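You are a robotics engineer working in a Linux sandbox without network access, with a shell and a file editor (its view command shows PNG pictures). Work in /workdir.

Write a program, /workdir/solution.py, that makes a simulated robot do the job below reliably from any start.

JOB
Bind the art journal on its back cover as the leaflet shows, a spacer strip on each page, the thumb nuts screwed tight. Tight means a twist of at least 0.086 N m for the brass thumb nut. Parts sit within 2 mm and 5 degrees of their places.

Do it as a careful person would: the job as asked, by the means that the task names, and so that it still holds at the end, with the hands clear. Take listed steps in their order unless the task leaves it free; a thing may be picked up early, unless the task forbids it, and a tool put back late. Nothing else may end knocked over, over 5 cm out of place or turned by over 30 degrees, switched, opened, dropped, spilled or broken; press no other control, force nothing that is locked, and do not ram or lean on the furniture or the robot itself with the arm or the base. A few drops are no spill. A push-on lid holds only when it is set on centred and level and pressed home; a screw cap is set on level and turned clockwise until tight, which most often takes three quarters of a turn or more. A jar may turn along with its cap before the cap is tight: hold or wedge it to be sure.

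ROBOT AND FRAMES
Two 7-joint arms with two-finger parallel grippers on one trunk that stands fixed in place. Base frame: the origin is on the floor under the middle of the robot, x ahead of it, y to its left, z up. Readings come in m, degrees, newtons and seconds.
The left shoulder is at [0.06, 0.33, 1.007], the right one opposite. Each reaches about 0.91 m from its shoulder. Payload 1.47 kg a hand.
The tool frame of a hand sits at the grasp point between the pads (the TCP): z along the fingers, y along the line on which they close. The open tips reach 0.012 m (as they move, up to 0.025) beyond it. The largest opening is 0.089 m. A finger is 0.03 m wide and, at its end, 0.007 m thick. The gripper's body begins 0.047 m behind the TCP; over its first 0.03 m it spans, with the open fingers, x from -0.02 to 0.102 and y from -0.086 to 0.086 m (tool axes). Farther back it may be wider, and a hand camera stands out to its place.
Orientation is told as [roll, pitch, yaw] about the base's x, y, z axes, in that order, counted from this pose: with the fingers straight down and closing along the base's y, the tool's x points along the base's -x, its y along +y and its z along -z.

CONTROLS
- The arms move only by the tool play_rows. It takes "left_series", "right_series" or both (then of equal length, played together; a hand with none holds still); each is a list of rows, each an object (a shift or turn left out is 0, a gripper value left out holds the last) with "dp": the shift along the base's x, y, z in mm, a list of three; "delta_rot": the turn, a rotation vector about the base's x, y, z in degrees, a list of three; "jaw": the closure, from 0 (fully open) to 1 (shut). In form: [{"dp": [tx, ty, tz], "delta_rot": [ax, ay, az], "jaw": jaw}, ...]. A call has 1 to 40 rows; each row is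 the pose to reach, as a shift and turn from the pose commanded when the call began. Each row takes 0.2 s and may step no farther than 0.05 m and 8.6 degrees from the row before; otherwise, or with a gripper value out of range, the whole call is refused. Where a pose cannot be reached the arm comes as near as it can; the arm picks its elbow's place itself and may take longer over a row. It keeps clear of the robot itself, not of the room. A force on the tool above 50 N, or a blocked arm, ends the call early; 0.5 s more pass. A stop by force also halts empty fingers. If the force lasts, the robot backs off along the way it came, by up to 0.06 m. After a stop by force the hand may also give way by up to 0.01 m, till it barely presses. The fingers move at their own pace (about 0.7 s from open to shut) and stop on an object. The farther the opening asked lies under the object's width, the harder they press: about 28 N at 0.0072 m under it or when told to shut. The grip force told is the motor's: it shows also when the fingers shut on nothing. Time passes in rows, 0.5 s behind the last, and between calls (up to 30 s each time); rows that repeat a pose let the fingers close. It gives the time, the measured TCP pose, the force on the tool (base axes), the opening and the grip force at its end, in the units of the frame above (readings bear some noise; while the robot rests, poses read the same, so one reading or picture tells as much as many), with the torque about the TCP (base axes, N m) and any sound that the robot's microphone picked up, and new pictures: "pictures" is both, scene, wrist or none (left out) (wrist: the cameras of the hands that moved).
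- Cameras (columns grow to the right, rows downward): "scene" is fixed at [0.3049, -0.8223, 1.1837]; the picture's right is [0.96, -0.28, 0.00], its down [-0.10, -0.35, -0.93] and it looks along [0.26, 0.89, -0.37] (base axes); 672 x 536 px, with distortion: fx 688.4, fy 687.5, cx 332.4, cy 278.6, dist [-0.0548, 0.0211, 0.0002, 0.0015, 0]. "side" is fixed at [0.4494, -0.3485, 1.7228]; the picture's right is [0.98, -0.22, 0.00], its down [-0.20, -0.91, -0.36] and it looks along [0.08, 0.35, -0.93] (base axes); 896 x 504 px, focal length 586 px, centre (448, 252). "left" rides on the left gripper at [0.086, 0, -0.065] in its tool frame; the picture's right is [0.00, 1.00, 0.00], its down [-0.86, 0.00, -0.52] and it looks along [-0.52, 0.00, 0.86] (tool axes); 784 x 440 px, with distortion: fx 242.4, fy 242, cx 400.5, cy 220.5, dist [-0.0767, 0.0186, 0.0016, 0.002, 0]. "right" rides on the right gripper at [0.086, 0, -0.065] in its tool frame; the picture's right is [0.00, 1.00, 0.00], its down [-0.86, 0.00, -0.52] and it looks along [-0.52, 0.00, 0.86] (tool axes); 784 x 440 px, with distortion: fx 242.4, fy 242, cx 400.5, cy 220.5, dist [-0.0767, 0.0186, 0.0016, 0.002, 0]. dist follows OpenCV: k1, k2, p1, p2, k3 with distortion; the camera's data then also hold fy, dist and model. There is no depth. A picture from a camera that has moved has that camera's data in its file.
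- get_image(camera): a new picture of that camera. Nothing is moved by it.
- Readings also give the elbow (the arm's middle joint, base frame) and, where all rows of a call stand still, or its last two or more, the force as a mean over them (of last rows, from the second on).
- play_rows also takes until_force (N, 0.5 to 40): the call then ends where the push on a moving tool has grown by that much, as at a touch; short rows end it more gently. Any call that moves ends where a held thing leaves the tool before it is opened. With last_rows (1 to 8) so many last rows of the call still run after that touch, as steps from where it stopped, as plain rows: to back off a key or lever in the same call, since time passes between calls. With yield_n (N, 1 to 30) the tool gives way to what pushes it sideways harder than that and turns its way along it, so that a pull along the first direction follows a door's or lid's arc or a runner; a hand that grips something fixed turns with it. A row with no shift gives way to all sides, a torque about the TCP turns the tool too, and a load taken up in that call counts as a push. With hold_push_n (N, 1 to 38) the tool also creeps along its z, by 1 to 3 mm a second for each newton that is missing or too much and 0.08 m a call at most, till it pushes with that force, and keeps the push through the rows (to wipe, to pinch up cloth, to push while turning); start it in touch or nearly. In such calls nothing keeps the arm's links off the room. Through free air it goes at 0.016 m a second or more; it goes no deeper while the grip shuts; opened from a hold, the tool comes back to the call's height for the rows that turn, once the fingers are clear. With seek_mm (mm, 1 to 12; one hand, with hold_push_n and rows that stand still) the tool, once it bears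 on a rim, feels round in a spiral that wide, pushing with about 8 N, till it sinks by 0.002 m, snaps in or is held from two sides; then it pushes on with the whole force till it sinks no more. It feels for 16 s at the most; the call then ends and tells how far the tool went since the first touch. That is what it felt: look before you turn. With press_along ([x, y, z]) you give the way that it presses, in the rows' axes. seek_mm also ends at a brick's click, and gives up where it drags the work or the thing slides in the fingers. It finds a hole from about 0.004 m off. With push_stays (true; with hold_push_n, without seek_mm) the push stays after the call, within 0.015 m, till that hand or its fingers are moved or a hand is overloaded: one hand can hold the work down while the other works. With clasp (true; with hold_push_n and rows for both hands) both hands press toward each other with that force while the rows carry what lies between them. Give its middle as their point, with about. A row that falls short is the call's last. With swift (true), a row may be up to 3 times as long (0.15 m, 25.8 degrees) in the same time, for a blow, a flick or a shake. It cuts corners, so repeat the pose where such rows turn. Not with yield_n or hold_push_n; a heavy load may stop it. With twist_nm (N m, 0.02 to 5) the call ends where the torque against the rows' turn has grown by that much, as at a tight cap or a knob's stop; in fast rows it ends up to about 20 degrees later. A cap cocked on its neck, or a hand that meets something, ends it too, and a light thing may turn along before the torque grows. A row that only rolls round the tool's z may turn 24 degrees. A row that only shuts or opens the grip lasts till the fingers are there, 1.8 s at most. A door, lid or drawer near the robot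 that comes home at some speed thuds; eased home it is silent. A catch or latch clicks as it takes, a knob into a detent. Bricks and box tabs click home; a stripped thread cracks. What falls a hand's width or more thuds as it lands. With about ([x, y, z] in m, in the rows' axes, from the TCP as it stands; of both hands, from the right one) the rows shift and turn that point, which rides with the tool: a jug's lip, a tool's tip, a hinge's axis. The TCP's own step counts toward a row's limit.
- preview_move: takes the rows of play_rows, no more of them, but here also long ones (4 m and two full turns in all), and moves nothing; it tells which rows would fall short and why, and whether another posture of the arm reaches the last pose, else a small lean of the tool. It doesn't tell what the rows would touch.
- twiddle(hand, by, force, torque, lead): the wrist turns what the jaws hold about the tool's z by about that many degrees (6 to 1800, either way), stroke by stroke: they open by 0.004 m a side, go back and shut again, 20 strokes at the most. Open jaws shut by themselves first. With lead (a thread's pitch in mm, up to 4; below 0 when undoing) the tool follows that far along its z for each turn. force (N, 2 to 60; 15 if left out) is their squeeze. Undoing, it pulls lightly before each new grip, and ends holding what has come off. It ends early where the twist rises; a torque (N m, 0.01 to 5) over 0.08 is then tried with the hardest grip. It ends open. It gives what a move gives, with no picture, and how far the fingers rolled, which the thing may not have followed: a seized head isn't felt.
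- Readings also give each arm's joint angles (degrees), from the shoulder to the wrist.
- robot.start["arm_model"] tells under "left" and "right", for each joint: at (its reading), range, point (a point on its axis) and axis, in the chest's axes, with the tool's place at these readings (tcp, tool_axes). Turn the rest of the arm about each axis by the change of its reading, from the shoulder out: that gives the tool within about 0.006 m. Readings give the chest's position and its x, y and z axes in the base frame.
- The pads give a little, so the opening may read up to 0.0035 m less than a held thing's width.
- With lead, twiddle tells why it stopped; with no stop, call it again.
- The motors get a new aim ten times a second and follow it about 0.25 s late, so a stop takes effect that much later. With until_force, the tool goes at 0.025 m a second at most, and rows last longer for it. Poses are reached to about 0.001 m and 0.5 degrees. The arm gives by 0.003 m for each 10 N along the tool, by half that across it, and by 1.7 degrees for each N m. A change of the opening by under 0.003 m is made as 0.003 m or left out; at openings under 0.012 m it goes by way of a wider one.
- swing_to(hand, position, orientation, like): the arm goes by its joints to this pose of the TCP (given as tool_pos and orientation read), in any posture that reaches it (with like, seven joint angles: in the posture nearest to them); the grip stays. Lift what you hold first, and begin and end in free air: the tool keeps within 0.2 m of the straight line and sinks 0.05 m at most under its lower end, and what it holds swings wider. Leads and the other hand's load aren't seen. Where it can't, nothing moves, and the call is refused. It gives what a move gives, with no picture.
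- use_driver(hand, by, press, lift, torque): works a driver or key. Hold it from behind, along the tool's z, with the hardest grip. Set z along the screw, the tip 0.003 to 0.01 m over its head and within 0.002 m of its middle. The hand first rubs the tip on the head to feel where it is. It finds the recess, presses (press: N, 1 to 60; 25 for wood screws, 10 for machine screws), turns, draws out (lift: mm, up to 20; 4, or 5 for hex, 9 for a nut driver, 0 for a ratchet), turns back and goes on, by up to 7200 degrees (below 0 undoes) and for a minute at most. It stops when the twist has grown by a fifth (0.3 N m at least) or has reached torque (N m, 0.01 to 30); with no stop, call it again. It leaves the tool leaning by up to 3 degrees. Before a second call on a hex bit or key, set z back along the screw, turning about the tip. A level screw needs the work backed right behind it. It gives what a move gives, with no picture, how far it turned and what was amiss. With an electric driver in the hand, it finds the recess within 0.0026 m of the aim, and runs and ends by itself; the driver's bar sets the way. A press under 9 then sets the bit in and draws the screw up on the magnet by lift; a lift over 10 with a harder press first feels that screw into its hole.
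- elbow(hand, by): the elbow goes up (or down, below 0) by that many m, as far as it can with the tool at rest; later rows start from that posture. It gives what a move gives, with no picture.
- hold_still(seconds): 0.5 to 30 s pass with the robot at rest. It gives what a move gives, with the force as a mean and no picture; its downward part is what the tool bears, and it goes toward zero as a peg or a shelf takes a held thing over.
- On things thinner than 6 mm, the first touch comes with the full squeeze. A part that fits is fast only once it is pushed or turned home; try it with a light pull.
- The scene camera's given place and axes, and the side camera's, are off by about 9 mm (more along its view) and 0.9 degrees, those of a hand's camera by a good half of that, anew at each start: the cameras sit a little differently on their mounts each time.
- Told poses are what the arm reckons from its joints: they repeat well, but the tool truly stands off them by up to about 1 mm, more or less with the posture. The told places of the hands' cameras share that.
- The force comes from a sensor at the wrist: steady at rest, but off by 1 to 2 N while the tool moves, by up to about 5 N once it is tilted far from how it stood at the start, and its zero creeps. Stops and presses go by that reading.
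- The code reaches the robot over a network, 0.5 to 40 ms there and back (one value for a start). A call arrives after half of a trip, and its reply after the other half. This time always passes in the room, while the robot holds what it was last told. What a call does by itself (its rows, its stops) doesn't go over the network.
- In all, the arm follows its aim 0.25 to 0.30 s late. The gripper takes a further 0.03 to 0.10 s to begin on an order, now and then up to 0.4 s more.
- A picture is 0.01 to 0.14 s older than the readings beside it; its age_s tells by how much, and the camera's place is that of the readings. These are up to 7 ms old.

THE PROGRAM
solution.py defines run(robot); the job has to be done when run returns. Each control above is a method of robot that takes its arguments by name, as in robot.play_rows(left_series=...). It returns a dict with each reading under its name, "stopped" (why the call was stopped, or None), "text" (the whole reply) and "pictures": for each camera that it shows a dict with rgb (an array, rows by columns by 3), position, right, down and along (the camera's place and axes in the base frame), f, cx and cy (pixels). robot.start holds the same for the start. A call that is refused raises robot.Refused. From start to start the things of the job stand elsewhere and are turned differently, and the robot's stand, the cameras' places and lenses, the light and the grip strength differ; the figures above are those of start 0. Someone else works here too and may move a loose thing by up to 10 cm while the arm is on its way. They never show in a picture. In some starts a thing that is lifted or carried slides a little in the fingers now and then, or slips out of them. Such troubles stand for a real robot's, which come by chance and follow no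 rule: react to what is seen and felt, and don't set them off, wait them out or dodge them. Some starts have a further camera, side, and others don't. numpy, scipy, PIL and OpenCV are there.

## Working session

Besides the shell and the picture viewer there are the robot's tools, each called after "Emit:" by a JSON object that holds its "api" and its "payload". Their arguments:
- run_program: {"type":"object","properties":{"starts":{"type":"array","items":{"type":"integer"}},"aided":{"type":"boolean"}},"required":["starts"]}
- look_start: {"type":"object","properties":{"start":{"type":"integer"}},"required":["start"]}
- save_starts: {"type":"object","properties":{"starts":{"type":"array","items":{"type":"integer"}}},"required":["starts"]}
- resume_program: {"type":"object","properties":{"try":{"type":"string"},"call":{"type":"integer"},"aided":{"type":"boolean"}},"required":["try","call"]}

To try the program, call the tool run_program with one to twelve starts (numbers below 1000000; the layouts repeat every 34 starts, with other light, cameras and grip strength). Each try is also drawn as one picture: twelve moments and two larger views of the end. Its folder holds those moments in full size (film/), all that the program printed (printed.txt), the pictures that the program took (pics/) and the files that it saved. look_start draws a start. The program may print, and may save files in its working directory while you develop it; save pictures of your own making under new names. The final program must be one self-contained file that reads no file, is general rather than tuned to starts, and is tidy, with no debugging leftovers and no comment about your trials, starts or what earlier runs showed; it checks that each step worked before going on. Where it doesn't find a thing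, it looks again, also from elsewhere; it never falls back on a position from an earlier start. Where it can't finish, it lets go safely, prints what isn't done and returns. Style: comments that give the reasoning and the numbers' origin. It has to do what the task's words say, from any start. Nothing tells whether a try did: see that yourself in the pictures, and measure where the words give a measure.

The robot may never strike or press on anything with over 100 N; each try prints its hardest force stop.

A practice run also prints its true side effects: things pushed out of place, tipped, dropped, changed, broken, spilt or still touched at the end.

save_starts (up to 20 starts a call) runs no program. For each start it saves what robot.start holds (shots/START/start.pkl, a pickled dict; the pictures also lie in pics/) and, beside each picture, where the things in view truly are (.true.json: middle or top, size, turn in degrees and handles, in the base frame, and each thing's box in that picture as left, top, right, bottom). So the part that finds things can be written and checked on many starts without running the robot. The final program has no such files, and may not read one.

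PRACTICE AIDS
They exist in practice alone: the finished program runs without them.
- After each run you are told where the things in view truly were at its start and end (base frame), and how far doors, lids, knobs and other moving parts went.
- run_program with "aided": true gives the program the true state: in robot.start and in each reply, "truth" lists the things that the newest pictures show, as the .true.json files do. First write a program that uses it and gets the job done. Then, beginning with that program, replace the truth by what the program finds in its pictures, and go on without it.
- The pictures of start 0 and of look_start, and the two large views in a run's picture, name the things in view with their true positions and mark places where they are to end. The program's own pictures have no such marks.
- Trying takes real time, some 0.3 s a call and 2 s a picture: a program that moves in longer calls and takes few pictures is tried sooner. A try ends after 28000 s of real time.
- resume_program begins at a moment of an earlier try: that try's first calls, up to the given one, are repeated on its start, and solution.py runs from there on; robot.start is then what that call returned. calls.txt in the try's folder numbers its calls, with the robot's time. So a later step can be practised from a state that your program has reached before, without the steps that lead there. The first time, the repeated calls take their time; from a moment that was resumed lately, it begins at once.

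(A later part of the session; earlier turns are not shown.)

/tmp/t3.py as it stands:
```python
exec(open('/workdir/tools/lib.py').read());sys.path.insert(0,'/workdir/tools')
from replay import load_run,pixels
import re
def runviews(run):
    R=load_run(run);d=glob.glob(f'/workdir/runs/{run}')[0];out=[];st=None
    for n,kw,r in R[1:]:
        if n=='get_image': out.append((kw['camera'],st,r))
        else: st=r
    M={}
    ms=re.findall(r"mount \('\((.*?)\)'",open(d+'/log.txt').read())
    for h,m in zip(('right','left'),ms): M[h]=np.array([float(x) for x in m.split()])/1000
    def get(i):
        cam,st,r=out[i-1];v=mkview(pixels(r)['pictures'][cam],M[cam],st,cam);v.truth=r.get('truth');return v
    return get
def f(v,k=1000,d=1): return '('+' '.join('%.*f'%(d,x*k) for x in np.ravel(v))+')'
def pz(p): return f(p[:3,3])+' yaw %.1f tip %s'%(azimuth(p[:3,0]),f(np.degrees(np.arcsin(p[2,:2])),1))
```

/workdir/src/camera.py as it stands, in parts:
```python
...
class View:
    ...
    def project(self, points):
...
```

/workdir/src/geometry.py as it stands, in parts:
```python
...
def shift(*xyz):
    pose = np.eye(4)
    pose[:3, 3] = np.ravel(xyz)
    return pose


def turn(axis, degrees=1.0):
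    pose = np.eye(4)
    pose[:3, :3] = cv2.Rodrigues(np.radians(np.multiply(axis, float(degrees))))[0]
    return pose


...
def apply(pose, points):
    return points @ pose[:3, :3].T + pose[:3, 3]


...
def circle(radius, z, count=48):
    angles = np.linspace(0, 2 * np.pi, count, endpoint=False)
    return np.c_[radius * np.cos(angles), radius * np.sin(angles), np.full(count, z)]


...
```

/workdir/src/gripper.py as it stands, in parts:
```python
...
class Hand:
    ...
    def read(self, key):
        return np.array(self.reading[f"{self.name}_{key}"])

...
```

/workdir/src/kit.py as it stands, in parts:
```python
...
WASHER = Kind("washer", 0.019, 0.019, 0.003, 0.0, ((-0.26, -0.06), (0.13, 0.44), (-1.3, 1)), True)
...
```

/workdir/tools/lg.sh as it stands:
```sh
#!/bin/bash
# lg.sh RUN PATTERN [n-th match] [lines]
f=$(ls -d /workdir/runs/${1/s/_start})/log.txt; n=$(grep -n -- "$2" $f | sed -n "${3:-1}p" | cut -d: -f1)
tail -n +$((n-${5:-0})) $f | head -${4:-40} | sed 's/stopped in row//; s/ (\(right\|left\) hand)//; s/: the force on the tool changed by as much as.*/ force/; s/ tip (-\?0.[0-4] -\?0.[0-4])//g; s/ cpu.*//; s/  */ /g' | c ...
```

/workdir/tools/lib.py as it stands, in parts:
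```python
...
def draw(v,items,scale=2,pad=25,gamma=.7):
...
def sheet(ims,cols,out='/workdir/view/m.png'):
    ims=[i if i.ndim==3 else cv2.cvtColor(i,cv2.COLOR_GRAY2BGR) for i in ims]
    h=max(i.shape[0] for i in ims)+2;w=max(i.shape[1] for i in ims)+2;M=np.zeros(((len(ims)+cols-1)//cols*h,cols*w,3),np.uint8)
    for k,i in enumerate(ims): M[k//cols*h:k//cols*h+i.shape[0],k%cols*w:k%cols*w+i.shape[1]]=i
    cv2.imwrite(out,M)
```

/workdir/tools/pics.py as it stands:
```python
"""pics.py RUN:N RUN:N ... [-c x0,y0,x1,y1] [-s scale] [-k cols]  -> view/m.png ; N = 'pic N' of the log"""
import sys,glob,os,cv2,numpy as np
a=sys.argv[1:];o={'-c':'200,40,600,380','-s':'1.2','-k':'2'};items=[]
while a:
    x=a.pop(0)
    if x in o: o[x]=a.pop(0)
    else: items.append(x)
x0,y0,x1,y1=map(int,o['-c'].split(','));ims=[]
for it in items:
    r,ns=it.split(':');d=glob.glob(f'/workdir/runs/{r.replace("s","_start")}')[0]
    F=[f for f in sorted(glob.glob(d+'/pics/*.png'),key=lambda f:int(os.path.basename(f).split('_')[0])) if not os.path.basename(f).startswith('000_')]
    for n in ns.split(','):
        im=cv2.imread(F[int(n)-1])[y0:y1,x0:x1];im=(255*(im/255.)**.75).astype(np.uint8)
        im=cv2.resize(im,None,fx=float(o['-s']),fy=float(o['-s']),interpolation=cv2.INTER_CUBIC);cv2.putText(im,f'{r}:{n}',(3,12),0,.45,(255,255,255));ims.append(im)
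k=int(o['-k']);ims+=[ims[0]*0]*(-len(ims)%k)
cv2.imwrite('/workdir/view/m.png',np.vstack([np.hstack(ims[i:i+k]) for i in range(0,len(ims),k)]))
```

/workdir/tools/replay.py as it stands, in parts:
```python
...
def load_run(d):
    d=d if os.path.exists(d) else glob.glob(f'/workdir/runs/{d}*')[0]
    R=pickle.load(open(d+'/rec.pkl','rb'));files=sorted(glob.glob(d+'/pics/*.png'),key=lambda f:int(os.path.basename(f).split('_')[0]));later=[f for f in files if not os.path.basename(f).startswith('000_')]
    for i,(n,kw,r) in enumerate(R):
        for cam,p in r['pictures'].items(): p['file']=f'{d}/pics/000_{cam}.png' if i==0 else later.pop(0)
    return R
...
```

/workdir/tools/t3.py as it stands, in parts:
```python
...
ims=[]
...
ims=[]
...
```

```bash
cd /workdir && tools/lg.sh 012s5 "== washer" 1 200 | grep -v "pic" | awk 'NR<58 && / n[0-9]* \(/ {next} {print}' | head -120
```

```text
== washer (592.2 -330.2 758.4) yaw -90.0 right roll 0 pitch 0 off 0 h0 facing -180
 fit front cover 1 (697.8 -124.8 781.6) yaw -89.9 sup (0.96 0.96 nan 0.97) b-0.01 TRUE (698 -124) z (781 784) yaw -90.0 tilt 0
 fit washer 1 (591.7 -329.9 757.8) yaw -90.0 sup (1.00 0.71 0.41 0.79) b-0.02 TRUE (592 -330) z (757 760) yaw -90.0 tilt 0
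 fit washer 2 (591.7 -332.1 755.4) yaw -90.0 sup (0.75 0.71 0.60 0.79) b-0.07 TRUE (592 -330) z (757 760) yaw -90.0 tilt 0
 #275 t391 r n7 until=5 (591.6 -331.3 776.3) F(0.2 -0.2 -0.3) Tz-0.01 w32.8 
 fit washer 1 (716.5 -168.3 816.3) yaw 90.3 sup (0.61 0.94 1.00 0.86) b-0.03 TRUE (717 -165) z (819 822) yaw -89.0 tilt 0
 hold change (-1.5 0.4 -0.8) yaw -0.0 vs grip (-2.3 0.4 -1.1) yaw -0.0 seat (716.9 -166.8 784.6) yaw -89.9
 #282 t400 r n10 until=3 (718.1 -164.2 814.7) F(-0.3 -0.2 0.0) Tz-0.02 w18.8 STOP 7 force
 left 8.4
 fit washer 1 (716.0 -167.0 816.8) yaw 89.8 sup (0.60 0.94 1.00 0.87) b-0.03 TRUE (716 -163) z (819 822) yaw -90.0 tilt 1
 hold change (-0.0 -0.1 0.2) yaw -0.0 vs grip (-2.3 0.3 -1.0) yaw -0.0 seat (716.9 -166.8 784.6) yaw -89.9
 #288 t406 r n10 until=3 (717.1 -164.7 814.6) F(-0.2 -0.2 0.3) Tz-0.02 w18.8 STOP 8 force
 left 8.5
 fit washer 1 (717.2 -166.4 816.8) yaw 90.3 sup (0.59 0.94 1.00 0.84) b-0.03 TRUE (717 -163) z (819 822) yaw -89.0 tilt 0
 hold change (0.5 -0.1 0.1) yaw -0.0 vs grip (-1.8 0.2 -0.8) yaw -0.0 seat (716.9 -166.8 784.6) yaw -89.9
 #294 t411 r n10 until=3 (717.4 -163.7 814.7) F(-0.2 -0.3 0.2) Tz-0.01 w18.8 STOP 7 force
 left 8.7
 fit washer 1 (716.9 -166.7 816.2) yaw 89.8 sup (0.59 0.94 1.00 0.88) b-0.03 TRUE (717 -163) z (818 821) yaw -90.0 tilt 1
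 hold change (-0.1 0.0 0.2) yaw -0.0 vs grip (-1.9 0.3 -0.7) yaw -0.0 seat (716.9 -166.8 784.6) yaw -89.9
 #300 t417 r n10 until=3 (716.1 -164.0 814.5) F(-0.2 -0.5 0.3) Tz-0.01 w18.8 STOP 7 force
 left 8.7
 fit washer 1 (716.5 -167.8 816.1) yaw 90.3 sup (0.64 1.00 1.00 0.86) b-0.03 TRUE (717 -164) z (819 822) yaw -89.0 tilt 1
 hold change (-0.4 0.3 -0.9) yaw -0.0 vs grip (-2.3 0.6 -1.6) yaw 0.0 seat (716.9 -166.8 784.6) yaw -89.9
 #306 t423 r n10 until=3 (715.8 -165.3 814.4) F(-0.3 -0.3 0.4) Tz-0.01 w18.8 STOP 8 force
 left 7.7
 #308 t426 r n9 until=3 (715.9 -165.3 809.0) F(0.0 -0.5 0.5) Tz-0.01 w30.7 STOP 7 force
 left 6.6
 #311 t430 r n9 until=3 (716.3 -166.9 809.3) F(-0.2 -0.4 0.6) Tz-0.01 w9.6 STOP 9 force
 left 4.3
 fit front cover 1 (698.0 -124.5 781.5) yaw -89.9 sup (0.97 0.94 nan 0.98) b-0.01 TRUE (698 -124) z (781 784) yaw -90.0 tilt 0
== washer (592.2 -389.6 757.8) yaw -90.0 right roll 0 pitch 0 off 0 h0 facing -180
 fit front cover 1 (697.7 -125.2 781.4) yaw -89.9 sup (0.84 0.92 0.73 0.98) b-0.02 TRUE (698 -124) z (781 784) yaw -90.0 tilt 0
 #319 t437 r n1 (716.4 -82.7 837.5) F(-0.3 -0.5 -0.7) Tz-0.02 w88.7 
 #320 t440 r n9 (592.5 -389.1 838.2) F(0.0 -0.5 -0.2) Tz-0.01 w32.8 
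 fit washer 1 (591.9 -390.2 757.2) yaw -90.1 sup (1.00 0.79 0.39 0.71) b-0.02 TRUE (592 -390) z (757 760) yaw -90.0 tilt 0
 #323 t443 r n3 (593.1 -390.6 797.6) F(0.0 -0.3 -0.4) Tz-0.01 w32.8 
 fit washer 2 (591.9 -391.7 755.8) yaw -90.1 sup (0.89 0.72 0.46 0.77) b-0.06 TRUE (592 -390) z (757 760) yaw -90.0 tilt 0
 #326 t446 r n7 until=5 (592.1 -391.7 776.6) F(0.0 -0.3 -0.3) Tz-0.01 w32.8 
 #327 t448 r n2 (592.1 -391.8 776.7) F(0.1 -0.3 -0.1) Tz-0.01 w18.8 
 #328 t449 r n5 (591.9 -391.7 838.7) F(-0.1 -0.4 -0.3) Tz-0.01 w18.8 
 #329 t452 r n9 (716.4 -82.6 837.9) F(-0.1 0.1 -0.8) Tz-0.03 w18.8 
 fit washer 1 (716.5 -83.8 817.6) yaw 90.0 sup (0.70 0.94 0.94 0.92) b-0.02 TRUE (717 -82) z (819 822) yaw -90.0 tilt 1
 hold change (-0.6 0.2 -0.0) yaw 0.0 vs grip (-0.4 0.2 -0.4) yaw 0.0 seat (716.6 -83.1 784.4) yaw -89.9
 #332 t454 r n2 (716.5 -83.0 819.7) F(0.4 -0.2 -0.3) Tz-0.02 w18.8 
 #333 t456 r n10 until=3 (717.2 -83.2 809.3) F(0.1 -0.5 0.5) Tz-0.03 w18.8 STOP 10 force
 left 4.0
 #334 t457 r n2 (717.2 -83.2 809.2) F(0.0 -0.3 -0.1) Tz-0.01 w30.7 
 #335 t459 r n9 until=3 (717.4 -83.2 808.8) F(0.0 -0.7 0.5) Tz-0.01 w30.7 STOP 4 force
 left 11.5
 #336 t459 r n1 (716.6 -83.4 816.6) F(0.1 -0.3 -0.4) Tz-0.01 w30.7 
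 #337 t460 r n1 (716.6 -83.4 816.6) F(0.1 -0.4 -0.4) Tz-0.01 w9.6 
 #338 t462 r n8 until=3 (717.5 -82.7 812.1) F(-0.3 -0.5 0.4) Tz-0.02 w9.6 STOP 6 force
 left 7.3
 #339 t464 r n2 (717.0 -82.7 837.3) F(0.0 -0.4 -0.6) Tz-0.03 w9.6 
 #340 t465 r n1 (716.9 -82.9 838.0) F(-0.2 -0.4 -0.3) Tz-0.02 w88.4 
 fit front cover 1 (697.5 -124.9 781.3) yaw -89.7 sup (0.86 0.85 0.77 0.98) b-0.03 TRUE (698 -124) z (781 784) yaw -90.0 tilt 0
== thumb nut (547.7 -155.0 740.9) yaw -90.1 right roll 0 pitch 0 off 0 h14 facing 90
 #343 t469 r n4 (720.3 -174.3 825.2) F(-0.1 -0.7 -0.5) Tz-0.02 w88.4 
 fit front cover 1 (698.3 -124.8 781.5) yaw -89.7 sup (0.97 0.80 nan 0.99) b-0.02 TRUE (698 -124) z (781 784) yaw -90.0 tilt 0
 #346 t471 r n1 (721.1 -174.2 838.3) F(0.0 -0.4 -0.2) Tz-0.02 w88.4 
 #347 t475 r n16 (538.1 -154.9 838.2) F(-0.3 -0.5 -0.5) Tz-0.02 w32.5 
 fit thumb nut 1 (547.3 -154.0 739.2) yaw -90.1 sup (0.63 0.30 0.77 0.92) b-0.03 TRUE (547 -154) z (740 752) yaw -91.0 tilt 0
 #350 t477 r n3 (538.9 -153.7 793.5) F(-0.1 -0.4 -0.2) Tz-0.01 w32.5 
 fit thumb nut 2 (546.2 -154.0 739.4) yaw -90.1 sup (0.76 0.18 0.91 0.71) b-0.00 TRUE (547 -154) z (740 752) yaw -91.0 tilt 0
 #353 t481 r n9 until=5 (537.3 -154.3 767.4) F(0.0 -0.4 -0.3) Tz-0.02 w32.5 
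 #354 t482 r n2 (537.3 -154.3 767.5) F(0.0 -0.5 -0.5) Tz-0.02 w18.0 
 #355 t484 r n5 (536.5 -154.4 841.5) F(-0.2 -0.6 -0.7) Tz-0.01 w18.0 
 #356 t488 r n16 (721.6 -174.9 841.2) F(0.1 -0.3 -0.6) Tz-0.01 w18.0 
 fit thumb nut 1 (716.6 -167.1 814.7) yaw 120.0 sup (1.00 nan 1.00 nan) b0.04 TRUE (716 -167) z (814 826) yaw 29.0 tilt 1
 hold change (0.2 0.1 1.3) yaw -0.0 vs grip (0.1 0.1 0.7) yaw -0.0 seat (717.5 -166.7 787.5) yaw 30.3
 #359 t490 r n2 (728.9 -172.0 828.5) F(1.5 -1.1 3.5) Tz-0.03 w18.0 
 #360 t491 r n13 until=3 (726.7 -171.9 822.8) F(0.2 -0.5 0.4) Tz-0.02 w18.0 STOP 5 force
 #361 t492 r n1 (726.4 -171.9 826.8) F(0.0 -0.6 -0.7) Tz-0.02 w18.0 
 #362 t492 r n1 (722.0 -174.7 825.1) F(-0.3 -0.4 -0.9) Tz-0.03 w18.0 
 #363 t495 r n10 until=3 (722.1 -174.8 819.6) F(0.4 -0.6 0.0) Tz-0.01 w18.0 STOP 9 force
 #364 t497 r n8 hold_=3 press=[0, 0, -1] (712.9 -174.9 819.8) F(-1.1 -1.2 2.0) Tz-0.02 w18.0 
 #365 t499 r n2 (712.8 -175.2 818.7) F(0.1 -0.5 -0.2) Tz-0.03 w28.1 
 stroke 0.0 (np.int64(80), 200)
 #366 t500 r n2 (713.0 -174.7 837.5) F(0.0 -0.5 -0.6) Tz-0.03 w28.1 
 #367 t501 r n3 (717.9 -167.5 837.8) F(0.1 -0.5 -0.5) Tz-0.02 w28.1 
 #368 t503 r n6 until=5 (717.3 -166.4 815.4) F(0.2 -0.5 0.0) Tz-0.01 w28.1 
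 #369 t504 r n2 (717.3 -166.4 815.6) F(0.4 -0.5 0.2) Tz-0.02 w17.7 
 #370 t509 r n25 twist=0.18 (717.7 -166.4 815.7) F(-0.2 -0.6 -0.5) Tz-0.02 w17.7 
 #371 t510 r n2 (717.8 -166.5 816.5) F(0.0 -0.5 -0.4) Tz-0.01 w27.5 
 #372 t516 r n26 (717.1 -167.0 815.6) F(0.2 -0.5 -0.5) Tz-0.02 w27.5 
 #373 t517 r n2 (717.3 -167.1 816.3) F(0.1 -0.7 -0.3) Tz0.00 w17.7 
 #374 t523 r n25 twist=0.18 (717.5 -166.7 816.1) F(-0.1 -0.5 -0.3) Tz-0.01 w17.7 
 #375 t524 r n2 (717.5 -166.7 816.1) F(0.0 -0.5 -0.3) Tz-0.02 w27.5 
 #376 t530 r n25 (716.9 -166.5 816.6) F(0.2 -0.6 -0.5) Tz0.00 w27.5 
 #377 t531 r n2 (717.0 -166.9 816.8) F(0.5 0.2 0.4) Tz-0.01 w18.0 
 #378 t536 r n25 twist=0.18 (717.0 -167.0 816.2) F(-0.1 -0.5 -0.3) Tz-0.03 w18.0 
 #379 t538 r n2 (717.0 -167.0 816.3) F(0.1 -0.7 -0.3) Tz-0.02 w28.1 
 #380 t543 r n26 (717.7 -166.4 816.6) F(0.2 -0.7 -0.6) Tz-0.02 w28.1 
 #381 t544 r n2 (717.6 -167.2 816.2) F(-1.1 -0.7 -0.3) Tz-0.01 w17.7 
 #382 t551 r n25 twist=0.18 (717.8 -166.5 816.2) F(-0.2 -0.4 -0.2) Tz-0.01 w17.7 
 #383 t552 r n2 (716.9 -167.4 817.1) F(0.2 -0.4 -0.4) Tz-0.02 w27.5 
 #384 t558 r n25 (718.0 -167.1 817.8) F(0.4 -0.5 -0.2) Tz-0.02 w27.5 
 #385 t559 r n2 (717.5 -167.0 817.0) F(-0.1 -0.9 -0.1) Tz-0.02 w17.7 
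 #386 t564 r n25 twist=0.18 (717.1 -167.1 816.6) F(0.1 -0.3 -0.5) Tz-0.03 w17.7 
 #387 t565 r n2 (717.1 -167.1 816.6) F(0.2 -0.3 -0.5) Tz-0.01 w28.1 
 #388 t571 r n25 (717.2 -167.1 816.5) F(0.3 -0.5 -0.4) Tz-0.01 w27.5 
 #389 t572 r n2 (717.2 -167.1 816.9) F(0.2 -0.5 -0.3) Tz0.00 w18.0 
 #390 t578 r n25 twist=0.18 (717.0 -167.2 816.4) F(0.1 -0.7 -0.3) Tz-0.03 w18.0 
 #391 t579 r n2 (717.0 -167.2 816.4) F(0.3 -0.7 -0.3) Tz-0.02 w28.1 
 #392 t584 r n25 (717.4 -166.4 816.3) F(0.3 -0.5 -0.9) Tz-0.02 w28.1 
 #393 t587 r n2 (717.7 -167.0 816.8) F(-0.1 -1.1 1.7) Tz-0.01 w17.7 
 #394 t592 r n25 twist=0.18 (717.4 -166.5 816.3) F(0.4 -0.5 0.0) Tz-0.03 w17.7 
 #395 t593 r n2 (717.4 -166.5 816.3) F(0.3 -0.5 -0.3) Tz-0.01 w27.5 
 #396 t599 r n26 (717.1 -167.1 815.9) F(0.2 -0.5 -0.6) Tz-0.03 w27.5 
 #397 t600 r n2 (717.9 -167.0 816.0) F(0.5 -0.5 0.5) Tz-0.01 w17.7 
 #398 t606 r n25 twist=0.18 (716.8 -167.1 815.7) F(0.1 -0.8 -0.3) Tz-0.02 w17.7 
 #399 t607 r n2 (716.8 -167.1 815.7) F(0.0 -0.8 -0.1) Tz-0.02 w28.1 
 #400 t613 r n25 (717.0 -166.8 816.0) F(0.4 -0.8 -0.3) Tz-0.03 w28.1 
 #401 t614 r n2 (717.5 -166.8 816.3) F(1.0 -0.9 0.2) Tz-0.03 w18.0 
 #402 t620 r n25 twist=0.18 (717.3 -166.4 815.8) F(0.1 -0.5 -0.3) Tz-0.03 w18.0 
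 #403 t621 r n2 (717.5 -166.5 816.1) F(0.0 -0.9 -0.3) Tz-0.01 w28.1 
 #404 t626 r n26 (717.6 -166.8 816.1) F(0.1 -1.0 -0.3) Tz-0.01 w28.1 
 #405 t628 r n2 (717.5 -166.9 816.1) F(-0.1 -1.0 -0.2) Tz-0.01 w17.7 
 #406 t634 r n25 twist=0.18 (717.5 -166.5 816.1) F(0.2 -0.3 -0.1) Tz-0.01 w17.7 
 #407 t636 r n2 (717.4 -167.2 816.2) F(0.0 -0.6 0.1) Tz-0.02 w27.5 
```

```bash
cd /workdir && tools/lg.sh 012s5 "== washer" 1 200 | grep -v "pic" | tail -n +153 | head -14; grep -n "pic" runs/012_start5/log.txt | sed -n '59,63p'; cat > /tmp/t5.py <<'E'
exec(open('/tmp/t3.py').read())
g=runviews('012_start5');ims=[]
for i,P,T in ((59,(591.7,-329.9,757.8),(592,-330,757.6)),(60,(591.7,-332.1,755.4),(592,-330,757.6)),(61,(716.5,-168.3,816.3),(717,-165,819))):
    v=g(i)
    for p in (P,T):
        pose=shift(np.array(p)/1e3)@turn(Z,-90)
        ims.append(draw(v,[(WASHER,pose,(0,0,255))],scale=7,pad=10,gamma=1))
sheet(ims[0::2]+ims[1::2],3)
E
python3 /tmp/t5.py
```

```text
 #414 t654 r n2 (716.9 -166.7 837.9) F(0.1 -0.6 -0.4) Tz-0.02 w27.5 
 #415 t655 r n1 (716.9 -166.7 838.6) F(0.1 -0.5 -0.2) Tz-0.02 w88.4 
 fit front cover 1 (699.2 -123.7 781.4) yaw -89.9 sup (0.90 0.64 0.89 0.99) b-0.01 TRUE (699 -124) z (782 785) yaw -90.0 tilt 0
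== thumb nut (768.5 -148.5 750.4) yaw -90.1 right roll -4 pitch 0 off 0 h9 facing -120
 #418 t664 r n35 (715.2 -80.2 826.4) F(0.2 -0.4 -0.3) Tz-0.01 w88.4 
 fit front cover 1 (698.7 -124.9 781.8) yaw -90.0 sup (0.89 0.76 0.87 0.59) b0.03 TRUE (699 -124) z (782 785) yaw -90.0 tilt 0
 #421 t666 r n1 (715.3 -79.2 839.2) F(0.1 -0.5 -0.1) Tz-0.01 w88.4 
 #422 t668 r n3 (765.4 -145.9 840.0) F(0.1 -0.6 -0.2) Tz-0.01 w32.5 
 fit thumb nut 1 (769.6 -147.2 749.5) yaw -90.0 sup (0.74 0.83 0.93 1.00) b-0.02 TRUE (769 -147) z (749 761) yaw -82.0 tilt 0
 #425 t670 r n2 (766.3 -145.4 803.7) F(0.0 -0.4 -0.4) Tz-0.01 w32.5 
 fit thumb nut 2 (769.5 -147.3 749.8) yaw -90.0 sup (0.79 0.92 0.92 0.93) b-0.03 TRUE (769 -147) z (749 761) yaw -82.0 tilt 0
 #428 t673 r n9 until=5 (766.5 -146.0 777.1) F(0.1 -0.3 -0.1) Tz-0.01 w32.5 
 #429 t674 r n2 (766.5 -146.3 778.4) F(0.2 -0.4 0.2) Tz-0.02 w17.7 
 #430 t676 r n5 (765.9 -145.3 841.4) F(0.3 -0.2 -0.3) Tz-0.02 w17.7 
313:  #267 pic 59 right
317:  #271 pic 60 right
320:  #274 pic 61 right
326:  #280 pic 62 right
334:  #286 pic 63 right/workdir/src/geometry.py:8: RuntimeWarning: invalid value encountered in divide
  return v / np.linalg.norm(v, axis=-1, keepdims=True)
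```

View /workdir/view/m.png

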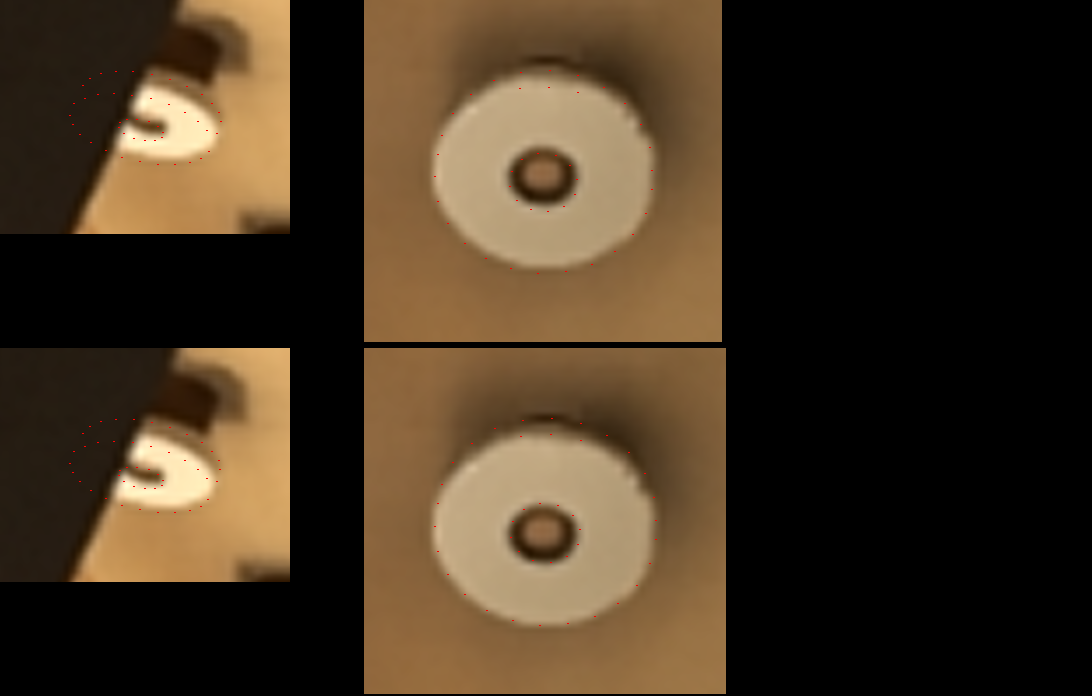

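```bash
cd /workdir && cat > /tmp/t5.py <<'E'
exec(open('/tmp/t3.py').read())
g=runviews('012_start5');ims=[]
def dr(v,pose,sc=7,r=32):
    c=v.project(pose[:3,3]).astype(int);im=cv2.resize(v.rgb[c[1]-r:c[1]+r,c[0]-r:c[0]+r,::-1],None,fx=sc,fy=sc,interpolation=cv2.INTER_CUBIC)
    for rad,z,col in ((.0095,.003,(0,0,255)),(.0095,0,(255,0,0)),(.003,.003,(0,160,0))):
        for q in (v.project(apply(pose,circle(rad,z,40)))-c+r+.5)*sc-.5: cv2.circle(im,tuple(q.round().astype(int)),1,col,-1)
    return im
for i,P,T in ((61,(591.7,-332.1,755.4),(592,-330,757.6)),(62,(716.5,-168.3,816.3),(717,-165.3,819))):
    v=g(i)
    for p in (P,T):
        ims.append(dr(v,shift(np.array(p)/1e3)@turn(Z,-90)))
sheet(ims,2)
E
python3 /tmp/t5.py; tools/lg.sh 012s5 "#407" 1 8; tools/lg.sh 012s5 "#430" 1 22;  tail -8 runs/012_start5/log.txt | cut -c1-150; tail -12 runs/012_start19/log.txt | cut -c1-150
```

```text
 #407 t636 r n2 (717.4 -167.2 816.2) F(0.0 -0.6 0.1) Tz-0.02 w27.5 
 #408 t642 r n25 (717.7 -166.7 816.4) F(0.3 -0.8 -0.1) Tz-0.03 w27.5 
 #409 t643 r n2 (717.7 -166.7 816.4) F(0.0 -0.6 -0.1) Tz-0.01 w17.7 
 #410 t649 r n25 twist=0.18 (717.1 -167.6 816.3) F(0.6 -0.6 -0.1) Tz-0.10 w17.7 STOP 25: the torque grew by the amount asked; the co 
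 #411 t650 r n3 twist=0.18 (717.3 -167.0 816.2) F(0.4 -0.2 -0.2) Tz-0.09 w17.7 STOP 3: the torque grew by the amount asked; the com 
 #412 t652 r n2 twist=0.18 (717.0 -166.8 816.2) F(0.2 -0.7 -0.2) Tz-0.03 w17.7 STOP 2: the torque grew by the amount asked; the com 
 #413 t653 r n2 (717.0 -166.8 816.2) F(0.1 -0.7 -0.3) Tz-0.02 w27.5 
 #414 t654 r n2 (716.9 -166.7 837.9) F(0.1 -0.6 -0.4) Tz-0.02 w27.5 
 #430 t676 r n5 (765.9 -145.3 841.4) F(0.3 -0.2 -0.3) Tz-0.02 w17.7 
 #431 t678 r n3 (715.6 -81.7 842.0) F(0.0 -0.4 -0.2) Tz-0.01 w17.7 
 #433 pic 81 right
 fit thumb nut 1 (717.8 -83.5 813.4) yaw 150.0 sup (1.00 nan 0.77 0.80) b0.02 TRUE (718 -83) z (812 825) yaw -82.0 tilt 1
 hold change (0.1 0.3 0.2) yaw -0.0 vs grip (0.6 0.3 -1.1) yaw -0.0 seat (717.7 -82.9 787.8) yaw -90.0
 #434 t680 r n2 (718.7 -77.3 827.0) F(0.1 -0.3 -0.4) Tz-0.01 w17.7 
 #435 t682 r n10 until=3 (718.5 -77.2 824.7) F(-0.2 -0.2 0.5) Tz-0.01 w17.7 STOP 7 force
 #436 t682 r n1 (718.4 -77.2 828.4) F(-0.1 -0.1 -0.3) Tz-0.02 w17.7 
 #437 t683 r n1 (715.1 -80.9 826.9) F(-0.1 -0.2 -0.3) Tz-0.01 w17.7 
 #438 t686 r n10 until=3 (715.0 -81.3 821.9) F(-0.1 -0.4 0.5) Tz-0.03 w17.7 STOP 9 force
 #439 t688 r n8 hold_=3 press=[0, 0, -1] (717.9 -80.0 821.5) F(-0.8 -1.2 3.4) Tz-0.01 w17.7 
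 #440 t689 r n2 (717.8 -80.0 821.5) F(-0.1 -0.2 -0.1) Tz-0.02 w27.5 
 stroke 0.0 (np.int64(90), 200)
 #441 t690 r n2 (718.2 -79.8 838.0) F(0.0 -0.2 -0.3) Tz-0.02 w27.5 
 #442 t691 r n1 (717.8 -83.1 837.7) F(0.1 -0.4 -0.5) Tz-0.01 w27.5 
 #443 t693 r n6 until=5 (717.2 -82.5 815.8) F(0.3 -0.4 -0.1) Tz-0.01 w27.5 
 #444 t695 r n2 (717.1 -82.6 815.9) F(-0.4 -0.9 -0.1) Tz-0.02 w17.7 
 #445 t700 r n25 twist=0.18 (717.2 -82.3 815.7) F(0.0 -0.5 -0.3) Tz-0.01 w17.7 
 #446 t702 r n2 (717.2 -82.3 815.8) F(0.1 -0.3 -0.4) Tz-0.01 w27.5 
 #447 t707 r n25 (717.0 -82.4 816.3) F(0.1 -0.3 -0.2) Tz-0.01 w27.5 
 #448 t708 r n2 (717.1 -82.4 816.5) F(0.3 -0.5 0.0) Tz0.01 w17.7 
 #449 t714 r n25 twist=0.18 (717.4 -82.5 816.0) F(0.2 -0.5 -0.3) Tz-0.04 w17.7 
  #488 t846 r n2  (717.1 -82.8 817.2) F(0.7 0.1 0.0) Tz0.02 w18.0  
  #489 t847 r n25 twist=0.18 (716.9 -82.8 816.9) F(0.0 0.6 0.0) Tz-0.03 w17.7 STOP stopped in row 4 (right hand): the torque grew by the amount asked;
  #490 t848 r n2  (717.7 -83.5 816.6) F(0.3 -0.2 -0.3) Tz0.00 w27.5  
  #491 t853 r n40  (717.8 -83.8 816.9) F(0.5 -0.3 -0.6) Tz-0.01 w27.5  
  #492 t854 r n2  (717.4 -83.4 838.2) F(0.4 0.0 -0.6) Tz0.00 w27.5  
  #493 t855 r n30  (713.8 -85.7 839.4) F(0.4 -0.1 -0.4) Tz-0.01 w88.4  
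  #494 t859 r n17  (389.4 -389.8 1007.6) F(0.5 0.0 -0.3) Tz-0.01 w88.4  
END cpu 34 wall 1871
  #43 t67 r n1  (698.1 -75.2 833.1) F(0.3 0.1 0.6) Tz0.00 w88.7  
  #44 t68 r n7  (659.0 11.0 832.6) F(0.5 -0.1 0.7) Tz-0.01 w68.7  
  #46 pic 14 right
    fit blue page 1 (590.4 161.3 756.4) yaw -89.7 tip (-0.0 0.1) sup (1.00 0.96 nan 0.93) b-0.02  TRUE (592 161) z (757 762) yaw -90.0 tilt 0
  #47 t70 r n9  (657.1 13.2 831.5) F(0.2 -0.1 0.7) Tz0.00 w68.7  
  #49 pic 15 right
    fit blue page 2 (590.5 161.2 756.2) yaw -89.8 tip (0.0 0.0) sup (1.00 0.94 nan 0.96) b-0.01  TRUE (592 161) z (757 762) yaw -90.0 tilt 0
  #50 t72 r n40 until=5 (656.2 15.7 830.6) F(0.3 0.0 0.5) Tz0.00 w68.7  
  #51 t73 r n1  (656.4 15.8 832.7) F(0.5 0.1 0.6) Tz0.00 w68.7  
  #52 t76 r n13  (389.2 -390.7 1006.6) F(0.5 0.1 0.7) Tz-0.01 w88.7  
  #53 t77 r n1  (390.1 -390.3 1006.7) F(0.6 0.6 0.8) Tz0.00 w88.7  
END cpu 11 wall 100
```

View /workdir/view/m.png

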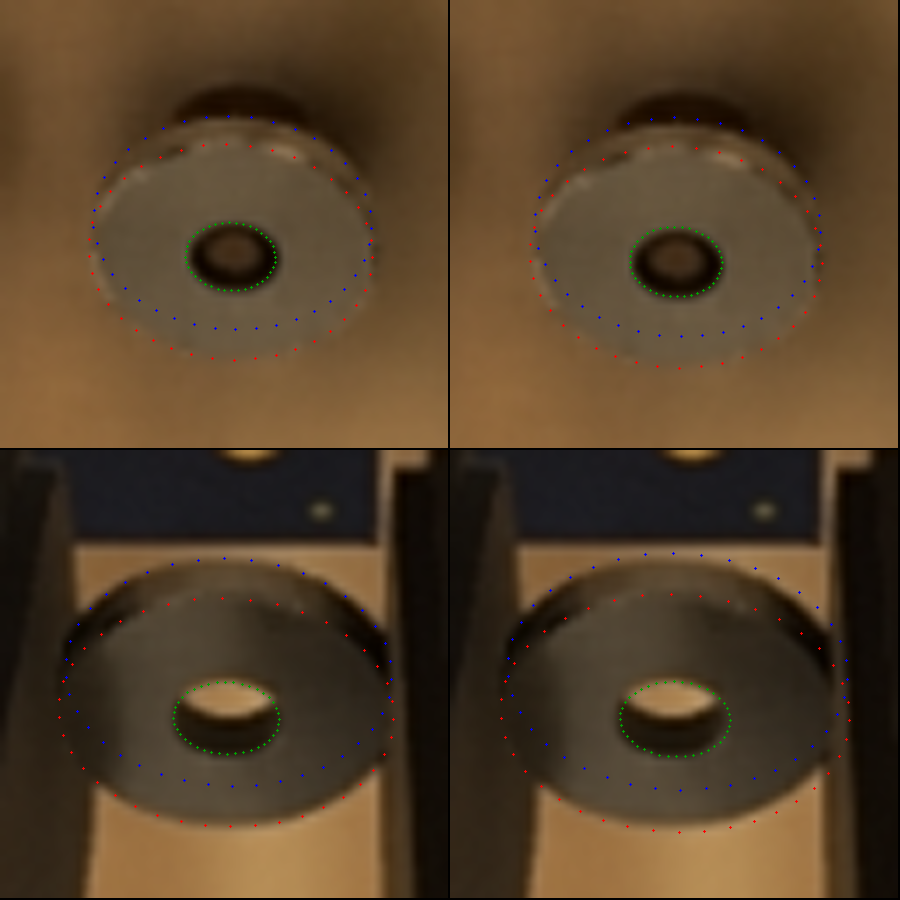

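```bash
cd /workdir && tools/lg.sh 012s19 "== blue" 1 9 3; python3 - <<'E'
import sys;sys.path.insert(0,'tools')
from replay import load_run
R=load_run('012_start19')
for i in (39,40,43,44,47):
    r=R[i][2];print(i,R[i][0],r.get('right_joint angles'),r.get('right_orientation'),r.get('right_elbow'),r.get('left_tool_pos'),[l for l in r['text'].split('\n') if not l.startswith(('left','right','time','chest'))])
print(R[44][1]['right_series'][-1])
print(R[44][2]['text'][:600])
E
tools/lg.sh 012s6 "== blue" 1 40 | tail -32 | head -24; tools/lg.sh 012s22 "== yellow" 1 9 4
```

```text
 fit washer 4 (591.9 -339.3 757.2) yaw -90.3 sup (0.85 0.41 0.59 0.90) b-0.09 TRUE (592 -340) z (757 760) yaw -90.0 tilt 0
 fit thumb nut 4 (756.0 -4.6 749.7) yaw -90.3 sup (0.99 0.95 0.91 1.00) b-0.04 TRUE (756 -5) z (749 761) yaw 96.0 tilt 0
 fit thumb nut 4 (764.0 -57.5 749.9) yaw -90.3 sup (0.61 0.87 0.84 0.80) b-0.04 TRUE (764 -58) z (749 761) yaw 30.0 tilt 0
== blue page (591.8 161.0 757.9) yaw -89.9 right roll 4 pitch 0 off 0 h6 facing -180
 #38 t61 l n23 (390.5 390.3 1006.7) F(0.0 0.0 0.1) Tz0.00 w88.7 
 #39 t62 l n1 (390.8 390.2 1006.4) F(-0.1 0.0 -0.2) Tz0.00 w88.7 
 #40 t65 r n12 (698.9 -76.3 827.1) F(0.5 0.0 1.1) Tz-0.01 w88.7 
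 #42 pic 13 right
 fit back cover 1 (697.6 -74.5 757.0) yaw -89.9 sup (0.81 0.96 0.72 1.00) b-0.06 TRUE (698 -75) z (757 795) yaw -90.0 tilt 0
39 play_rows [62.9, -54.6, -51.4, 133.3, -39.7, 88.4, -61.8] [0.1, -0.1, -90.0] [-0.0039, -0.5441, 1.204] [0.3908, 0.3902, 1.0064] []
40 play_rows [172.9, -65.3, -123.8, 60.4, -47.8, 74.2, -49.5] [-0.2, 3.8, -90.4] [0.3418, -0.3211, 1.1031] [0.3907, 0.3901, 1.0064] []
43 play_rows [172.6, -64.8, -123.4, 60.8, -47.8, 74.3, -49.4] [0.0, 3.9, -90.3] [0.3409, -0.322, 1.1061] [0.3907, 0.3898, 1.0063] []
44 play_rows [175.4, -82.8, -90.0, 58.8, -81.5, 90.5, -35.2] [-0.1, 4.0, -90.3] [0.3542, -0.3009, 1.0441] [0.3907, 0.3898, 1.0063] []
47 play_rows [175.6, -82.8, -90.1, 59.0, -81.4, 90.4, -35.0] [-0.1, 3.9, -90.2] [0.3541, -0.3001, 1.044] [0.3906, 0.39, 1.0063] []
{'dp': [np.float64(-106.46661958195381), np.float64(235.91767442687006), np.float64(-0.05979639507147638)], 'delta_rot': [np.float64(0.03431138659016843), np.float64(-0.02191348283977429), np.float64(0.39628209902642725)]}
time: 68.3
left_tool_pos: [0.3907, 0.3898, 1.0063]
left_orientation: [0.1, -0.1, 90.0]
left_wrist_force: [0.1, 0.0, 0.1]
left_wrist_torque: [0.0, 0.01, -0.01]
left_gripper_width: 0.0887
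left_gripper_force: 0.0
left_joint angles: [56.9, -48.9, -49.4, 133.9, -35.1, 84.2, -66.5]
left_elbow: [-0.0151, 0.5179, 1.2259]
right_tool_pos: [0.659, 0.011, 0.8326]
right_orientation: [-0.1, 4.0, -90.3]
right_wrist_force: [0.5, -0.1, 0.7]
right_wrist_torque: [-0.01, 0.06, -0.01]
right_gripper_width: 0.0687
right_gripper_force: 0.0
right_joint angles: [175.4, -82.8, -90.0, 58.8, -81.5, 90.5, -35.2]
right_elbo
 #42 t65 l n7 (542.9 160.4 831.6) F(0.2 -0.1 0.0) Tz0.00 w68.9 
 #44 pic 14 left
 fit blue page 1 (542.1 161.1 758.3) yaw -90.0 sup (0.90 0.96 0.92 0.96) b0.02 TRUE (542 161) z (757 762) yaw -90.0 tilt 0
 #45 t68 l n2 (542.5 160.8 793.3) F(0.1 0.4 0.4) Tz0.00 w68.9 
 #47 pic 15 left
 fit blue page 2 (542.1 161.2 758.4) yaw -90.0 sup (0.89 0.98 0.93 0.97) b0.01 TRUE (542 161) z (757 762) yaw -90.0 tilt 0
 #48 t71 l n7 until=5 (542.3 161.2 775.3) F(-0.1 0.0 0.2) Tz0.00 w68.9 
 #49 t73 l n2 (542.3 161.6 775.4) F(0.4 -0.1 0.2) Tz0.01 w54.9 
 #50 t75 l n5 (542.5 161.5 837.6) F(-0.1 0.1 0.1) Tz0.01 w54.9 
 #51 t77 l n7 (647.8 -74.5 835.9) F(0.0 0.3 -0.4) Tz-0.01 w46.3 
 #53 pic 16 left
!! SETBACK the blue page slipped from the fingers
 #54 t79 l n2 (648.1 -74.7 837.0) F(0.1 0.1 -0.3) Tz0.00 w67.1 
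== blue page (648.2 -75.0 820.1) yaw -90.1 left roll 4 pitch 0 off 0 h6 facing 0
 #55 t81 l n1 (648.5 -74.6 833.4) F(0.0 0.0 0.1) Tz0.01 w88.9 
 #57 pic 17 left
 fit back cover 1 (647.7 -75.0 757.7) yaw -90.0 sup (0.74 0.18 0.30 0.93) b-0.03 TRUE (648 -75) z (757 795) yaw -90.0 tilt 0
!! SETBACK the book was not seen clearly
== blue page (648.2 -75.0 820.1) yaw -90.1 left roll 4 pitch 0 off 0 h6 facing 0
 #58 t83 l n1 (648.6 -74.7 826.6) F(-0.3 -0.1 0.2) Tz0.02 w88.9 
 #60 pic 18 left
 fit back cover 1 (647.7 -75.1 757.8) yaw -90.0 sup (0.86 0.19 0.19 0.95) b-0.01 TRUE (648 -75) z (757 795) yaw -90.0 tilt 0
!! SETBACK the book was not seen clearly
== blue page (648.2 -75.0 820.1) yaw -90.1 left roll 4 pitch 0 off 0 h6 facing 0
 #85 t135 l n1 (666.7 74.2 837.3) F(0.2 0.2 -0.1) Tz-0.01 w88.7 
 #87 pic 22 left
 fit blue page 1 (647.1 75.6 761.2) yaw -90.1 sup (0.71 0.60 0.66 0.95) b-0.01 TRUE (647 75) z (760 765) yaw -90.0 tilt 0
 fit spacer strip 1 (666.7 75.6 763.5) yaw -90.0 sup (0.96 0.99 0.44 1.00) b0.09 TRUE (667 75) z (762 765) yaw -90.0 tilt 0
== yellow page (626.5 -160.9 758.5) yaw -90.1 right roll 0 pitch 0 off 0 h0 facing -180
 #88 t140 l n12 (388.5 390.0 1005.5) F(0.0 0.3 0.0) Tz0.00 w88.7 
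 #89 t140 l n1 (389.9 389.9 1006.3) F(-0.1 0.4 0.0) Tz0.00 w88.7 
 #90 t145 r n15 (648.1 75.8 826.2) F(-0.3 -0.1 -0.4) Tz0.00 w88.7 
 #92 pic 23 right
```

```bash
cd /workdir && python3 - <<'E'
import sys,numpy as np;sys.path.insert(0,'tools')
from replay import load_run
R=load_run('012_start6')
for i in (50,51,52,53,54,57):
    r=R[i][2];print(i,R[i][0],r.get('time'),r.get('left_gripper_width'),r.get('left_gripper_force'),r.get('stopped'),[l for l in r['text'].split('\n') if not l.startswith(('left','right','time','chest'))],[(t['centre'],t['tilt'],t['foot_top_z']) for t in r.get('truth') or [] if t['name']=='blue page'])
print(R[0][2]['arm_model']['right'])
E
python3 tools/pics.py 012s6:16,17 012s22:23,24 -c 220,40,580,380 -s 1.5 -k 2;  tools/lg.sh 012s22 "#92" 1 3
```

```text
50 play_rows 74.8 0.0549 22.9 None [] [([0.542, 0.161, 0.823], 2, [0.819, 0.827])]
51 play_rows 77.0 0.0463 1.4 None [] [([0.649, -0.075, 0.8], 5, [0.793, 0.806])]
52 hold_still 78.0 0.0 18.8 None [] [([0.649, -0.075, 0.783], 25, [0.769, 0.797])]
53 get_image None None None None ['taken'] [([0.649, -0.075, 0.783], 25, [0.769, 0.797])]
54 play_rows 79.4 0.0671 0.1 None [] [([0.649, -0.075, 0.783], 25, [0.769, 0.797])]
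57 get_image None None None None ['taken'] [([0.649, -0.075, 0.783], 25, [0.769, 0.797])]
{'at': [75.91, -39.93, -42.93, 123.22, -25.92, 88.43, -138.82], 'range': [[-175.0, 175.0], [-116.0, 118.0], [-175.0, 175.0], [-3.0, 181.0], [-175.0, 175.0], [-95.0, 178.0], [-175.0, 175.0]], 'point': [[0.06, -0.33, 0.0], [0.06, -0.33, 0.0], [0.0142, -0.5124, 0.2247], [0.0561, -0.4925, 0.2494], [0.3376, -0.2915, 0.3098], [0.3376, -0.2915, 0.3098], [0.3948, -0.2414, 0.2128]], 'axis': [[0.0, 0.0, 1.0], [-0.9699, 0.2435, 0.0], [-0.1563, -0.6225, 0.7669], [-0.583, 0.6849, 0.4371], [0.7527, 0.6579, -0.027], [-0.6581, 0.7529, 0.0002], [0.0002, 0.0003, -1.0]], 'slides': [False, False, False, False, False, False, False], 'tcp': [0.3948, -0.2414, 0.063], 'tool_axes': [[-1.0, 0.0005, -0.0002], [0.0005, 1.0, 0.0003], [0.0002, 0.0003, -1.0]]}
 #92 pic 23 right
 fit blue page 1 (648.1 75.2 762.5) yaw -90.1 sup (0.06 0.52 0.72 0.94) b0.07 TRUE (647 75) z (760 765) yaw -90.0 tilt 0
 fit spacer strip 1 (667.2 75.1 763.7) yaw -89.9 sup (0.37 0.26 0.98 0.98) b0.05 TRUE (667 75) z (762 765) yaw -90.0 tilt 0
```

View /workdir/view/m.png

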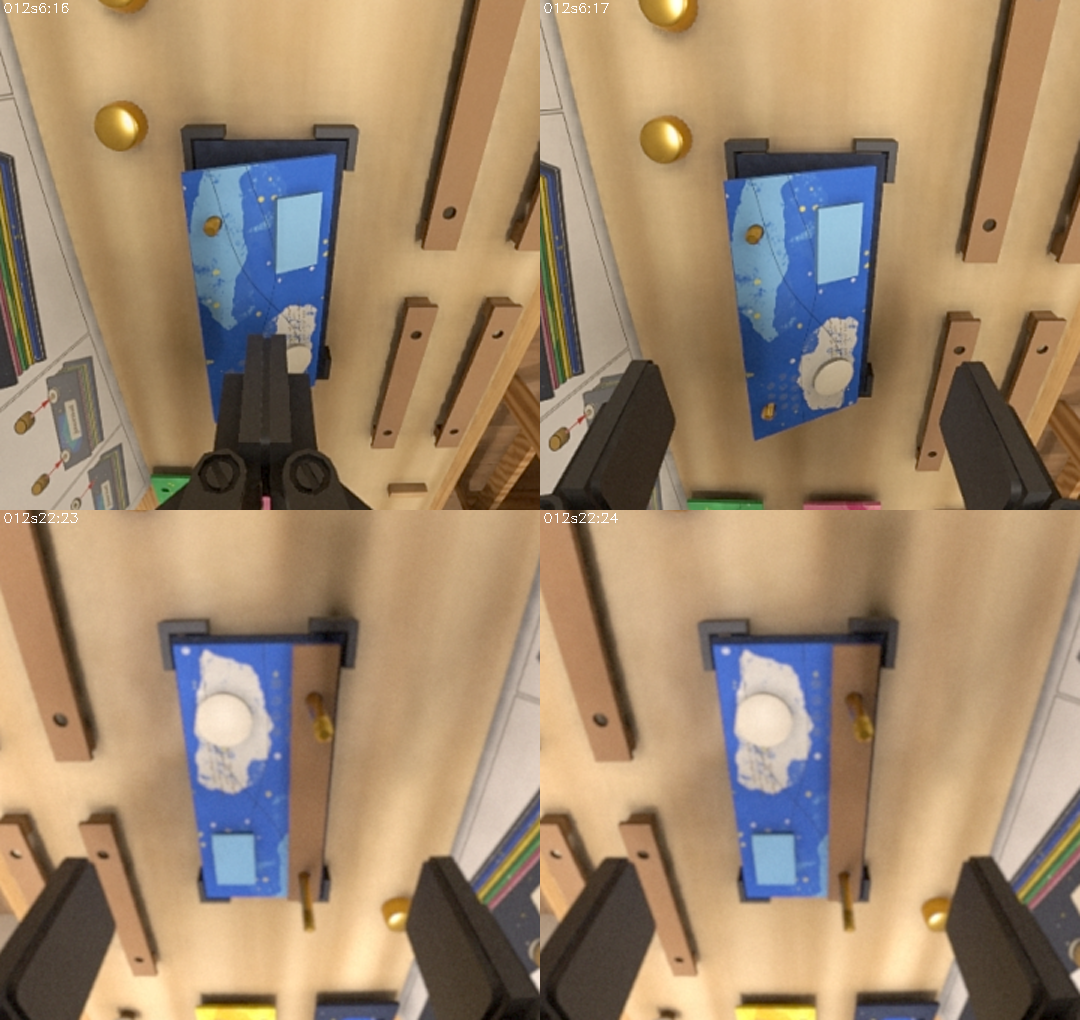

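```bash
cd /workdir && for r in 009_start0 009_start5 009_start22; do echo $r; grep -B4 -m1 "SETBACK.*\(slip\|left the\)" runs/$r/log.txt | cut -c1-140; done; python3 - <<'E'
import sys,glob,numpy as np;sys.path.insert(0,'tools')
from replay import load_run
import re
for d in sorted(glob.glob('runs/012_start*')):
    print(d,[ (m[0],m[1]) for m in re.findall(r'fit (\w+)[^\n]*\n    hold change (\(.*?\))',open(d+'/log.txt').read()) if m[0]!='washer' and max(abs(float(x)) for x in m[1][1:-1].split())>1.3])
    print('  ', ' '.join(re.findall(r'left (-?[\d.]+)\n',open(d+'/log.txt').read())[:24]))
E
```

```text
009_start0
    fit green page 2 (707.6 209.8 758.7) yaw -89.9 tip (0.1 0.0) sup (0.98 0.95 0.97 0.98) b-0.00  TRUE (708 210) z (757 762) yaw -90.0 tilt
  #344 t414 l n7 until=5 (707.4 220.3 778.2) F(0.4 0.2 0.6) Tz0.00 w68.8  
  #345 t415 l n2  (707.9 220.5 779.7) F(-0.5 0.2 2.9) Tz0.00 w55.0  
  #346 t416 l n5  (706.4 221.1 800.8) F(0.2 0.3 0.4) Tz-0.02 w0.0 STOP stopped in row 3 (left hand): the held thing left the tool; the comma
!! SETBACK the left arm was stopped: stopped in row 3 (left hand): the held thing left the tool; the commanded pose is now the measured one
009_start5
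  #50 t77 r n6 until=5 (592.2 110.4 778.1) F(0.0 0.1 0.0) Tz-0.01 w68.7  
  #51 t78 r n2  (592.1 110.5 778.0) F(0.1 0.2 0.1) Tz-0.01 w55.1  
  #52 t80 r n4  (591.3 111.5 838.1) F(0.1 0.2 -0.1) Tz0.00 w55.1  
  #53 t82 r n7  (698.3 -125.2 837.9) F(0.1 0.4 0.3) Tz-0.01 w5.5 STOP stopped in row 7 (right hand): the held thing left the tool; the comma
!! SETBACK the right arm was stopped: stopped in row 7 (right hand): the held thing left the tool; the commanded pose is now the measured on
009_start22
runs/012_start0 []
   28.0 5.7 4.9 21.3 1.6 26.2 26.8 27.2 26.7 25.9 4.8 15.5 1.2 20.3 21.0 22.0 22.2 14.1 13.7 13.6 13.1 17.7 18.8 19.3
runs/012_start1 []
   7.1 26.0 4.3 4.2 4.5 21.3 17.5 6.4 4.2 18.4 18.0 18.7 18.8 10.4 0.8 7.7 4.9 -0.2 9.3 9.1 9.2 9.4 9.6 3.3
runs/012_start19 []
   
runs/012_start22 []
   28.1 5.2 24.0 2.3
runs/012_start5 []
   7.0 24.4 4.9 2.9 5.0 0.4 22.4 13.3 13.0 13.0 13.1 1.9 4.7 -0.5 8.4 8.5 8.7 8.7 7.7 6.6 4.3 4.0 11.5 7.3
runs/012_start6 []
   
```

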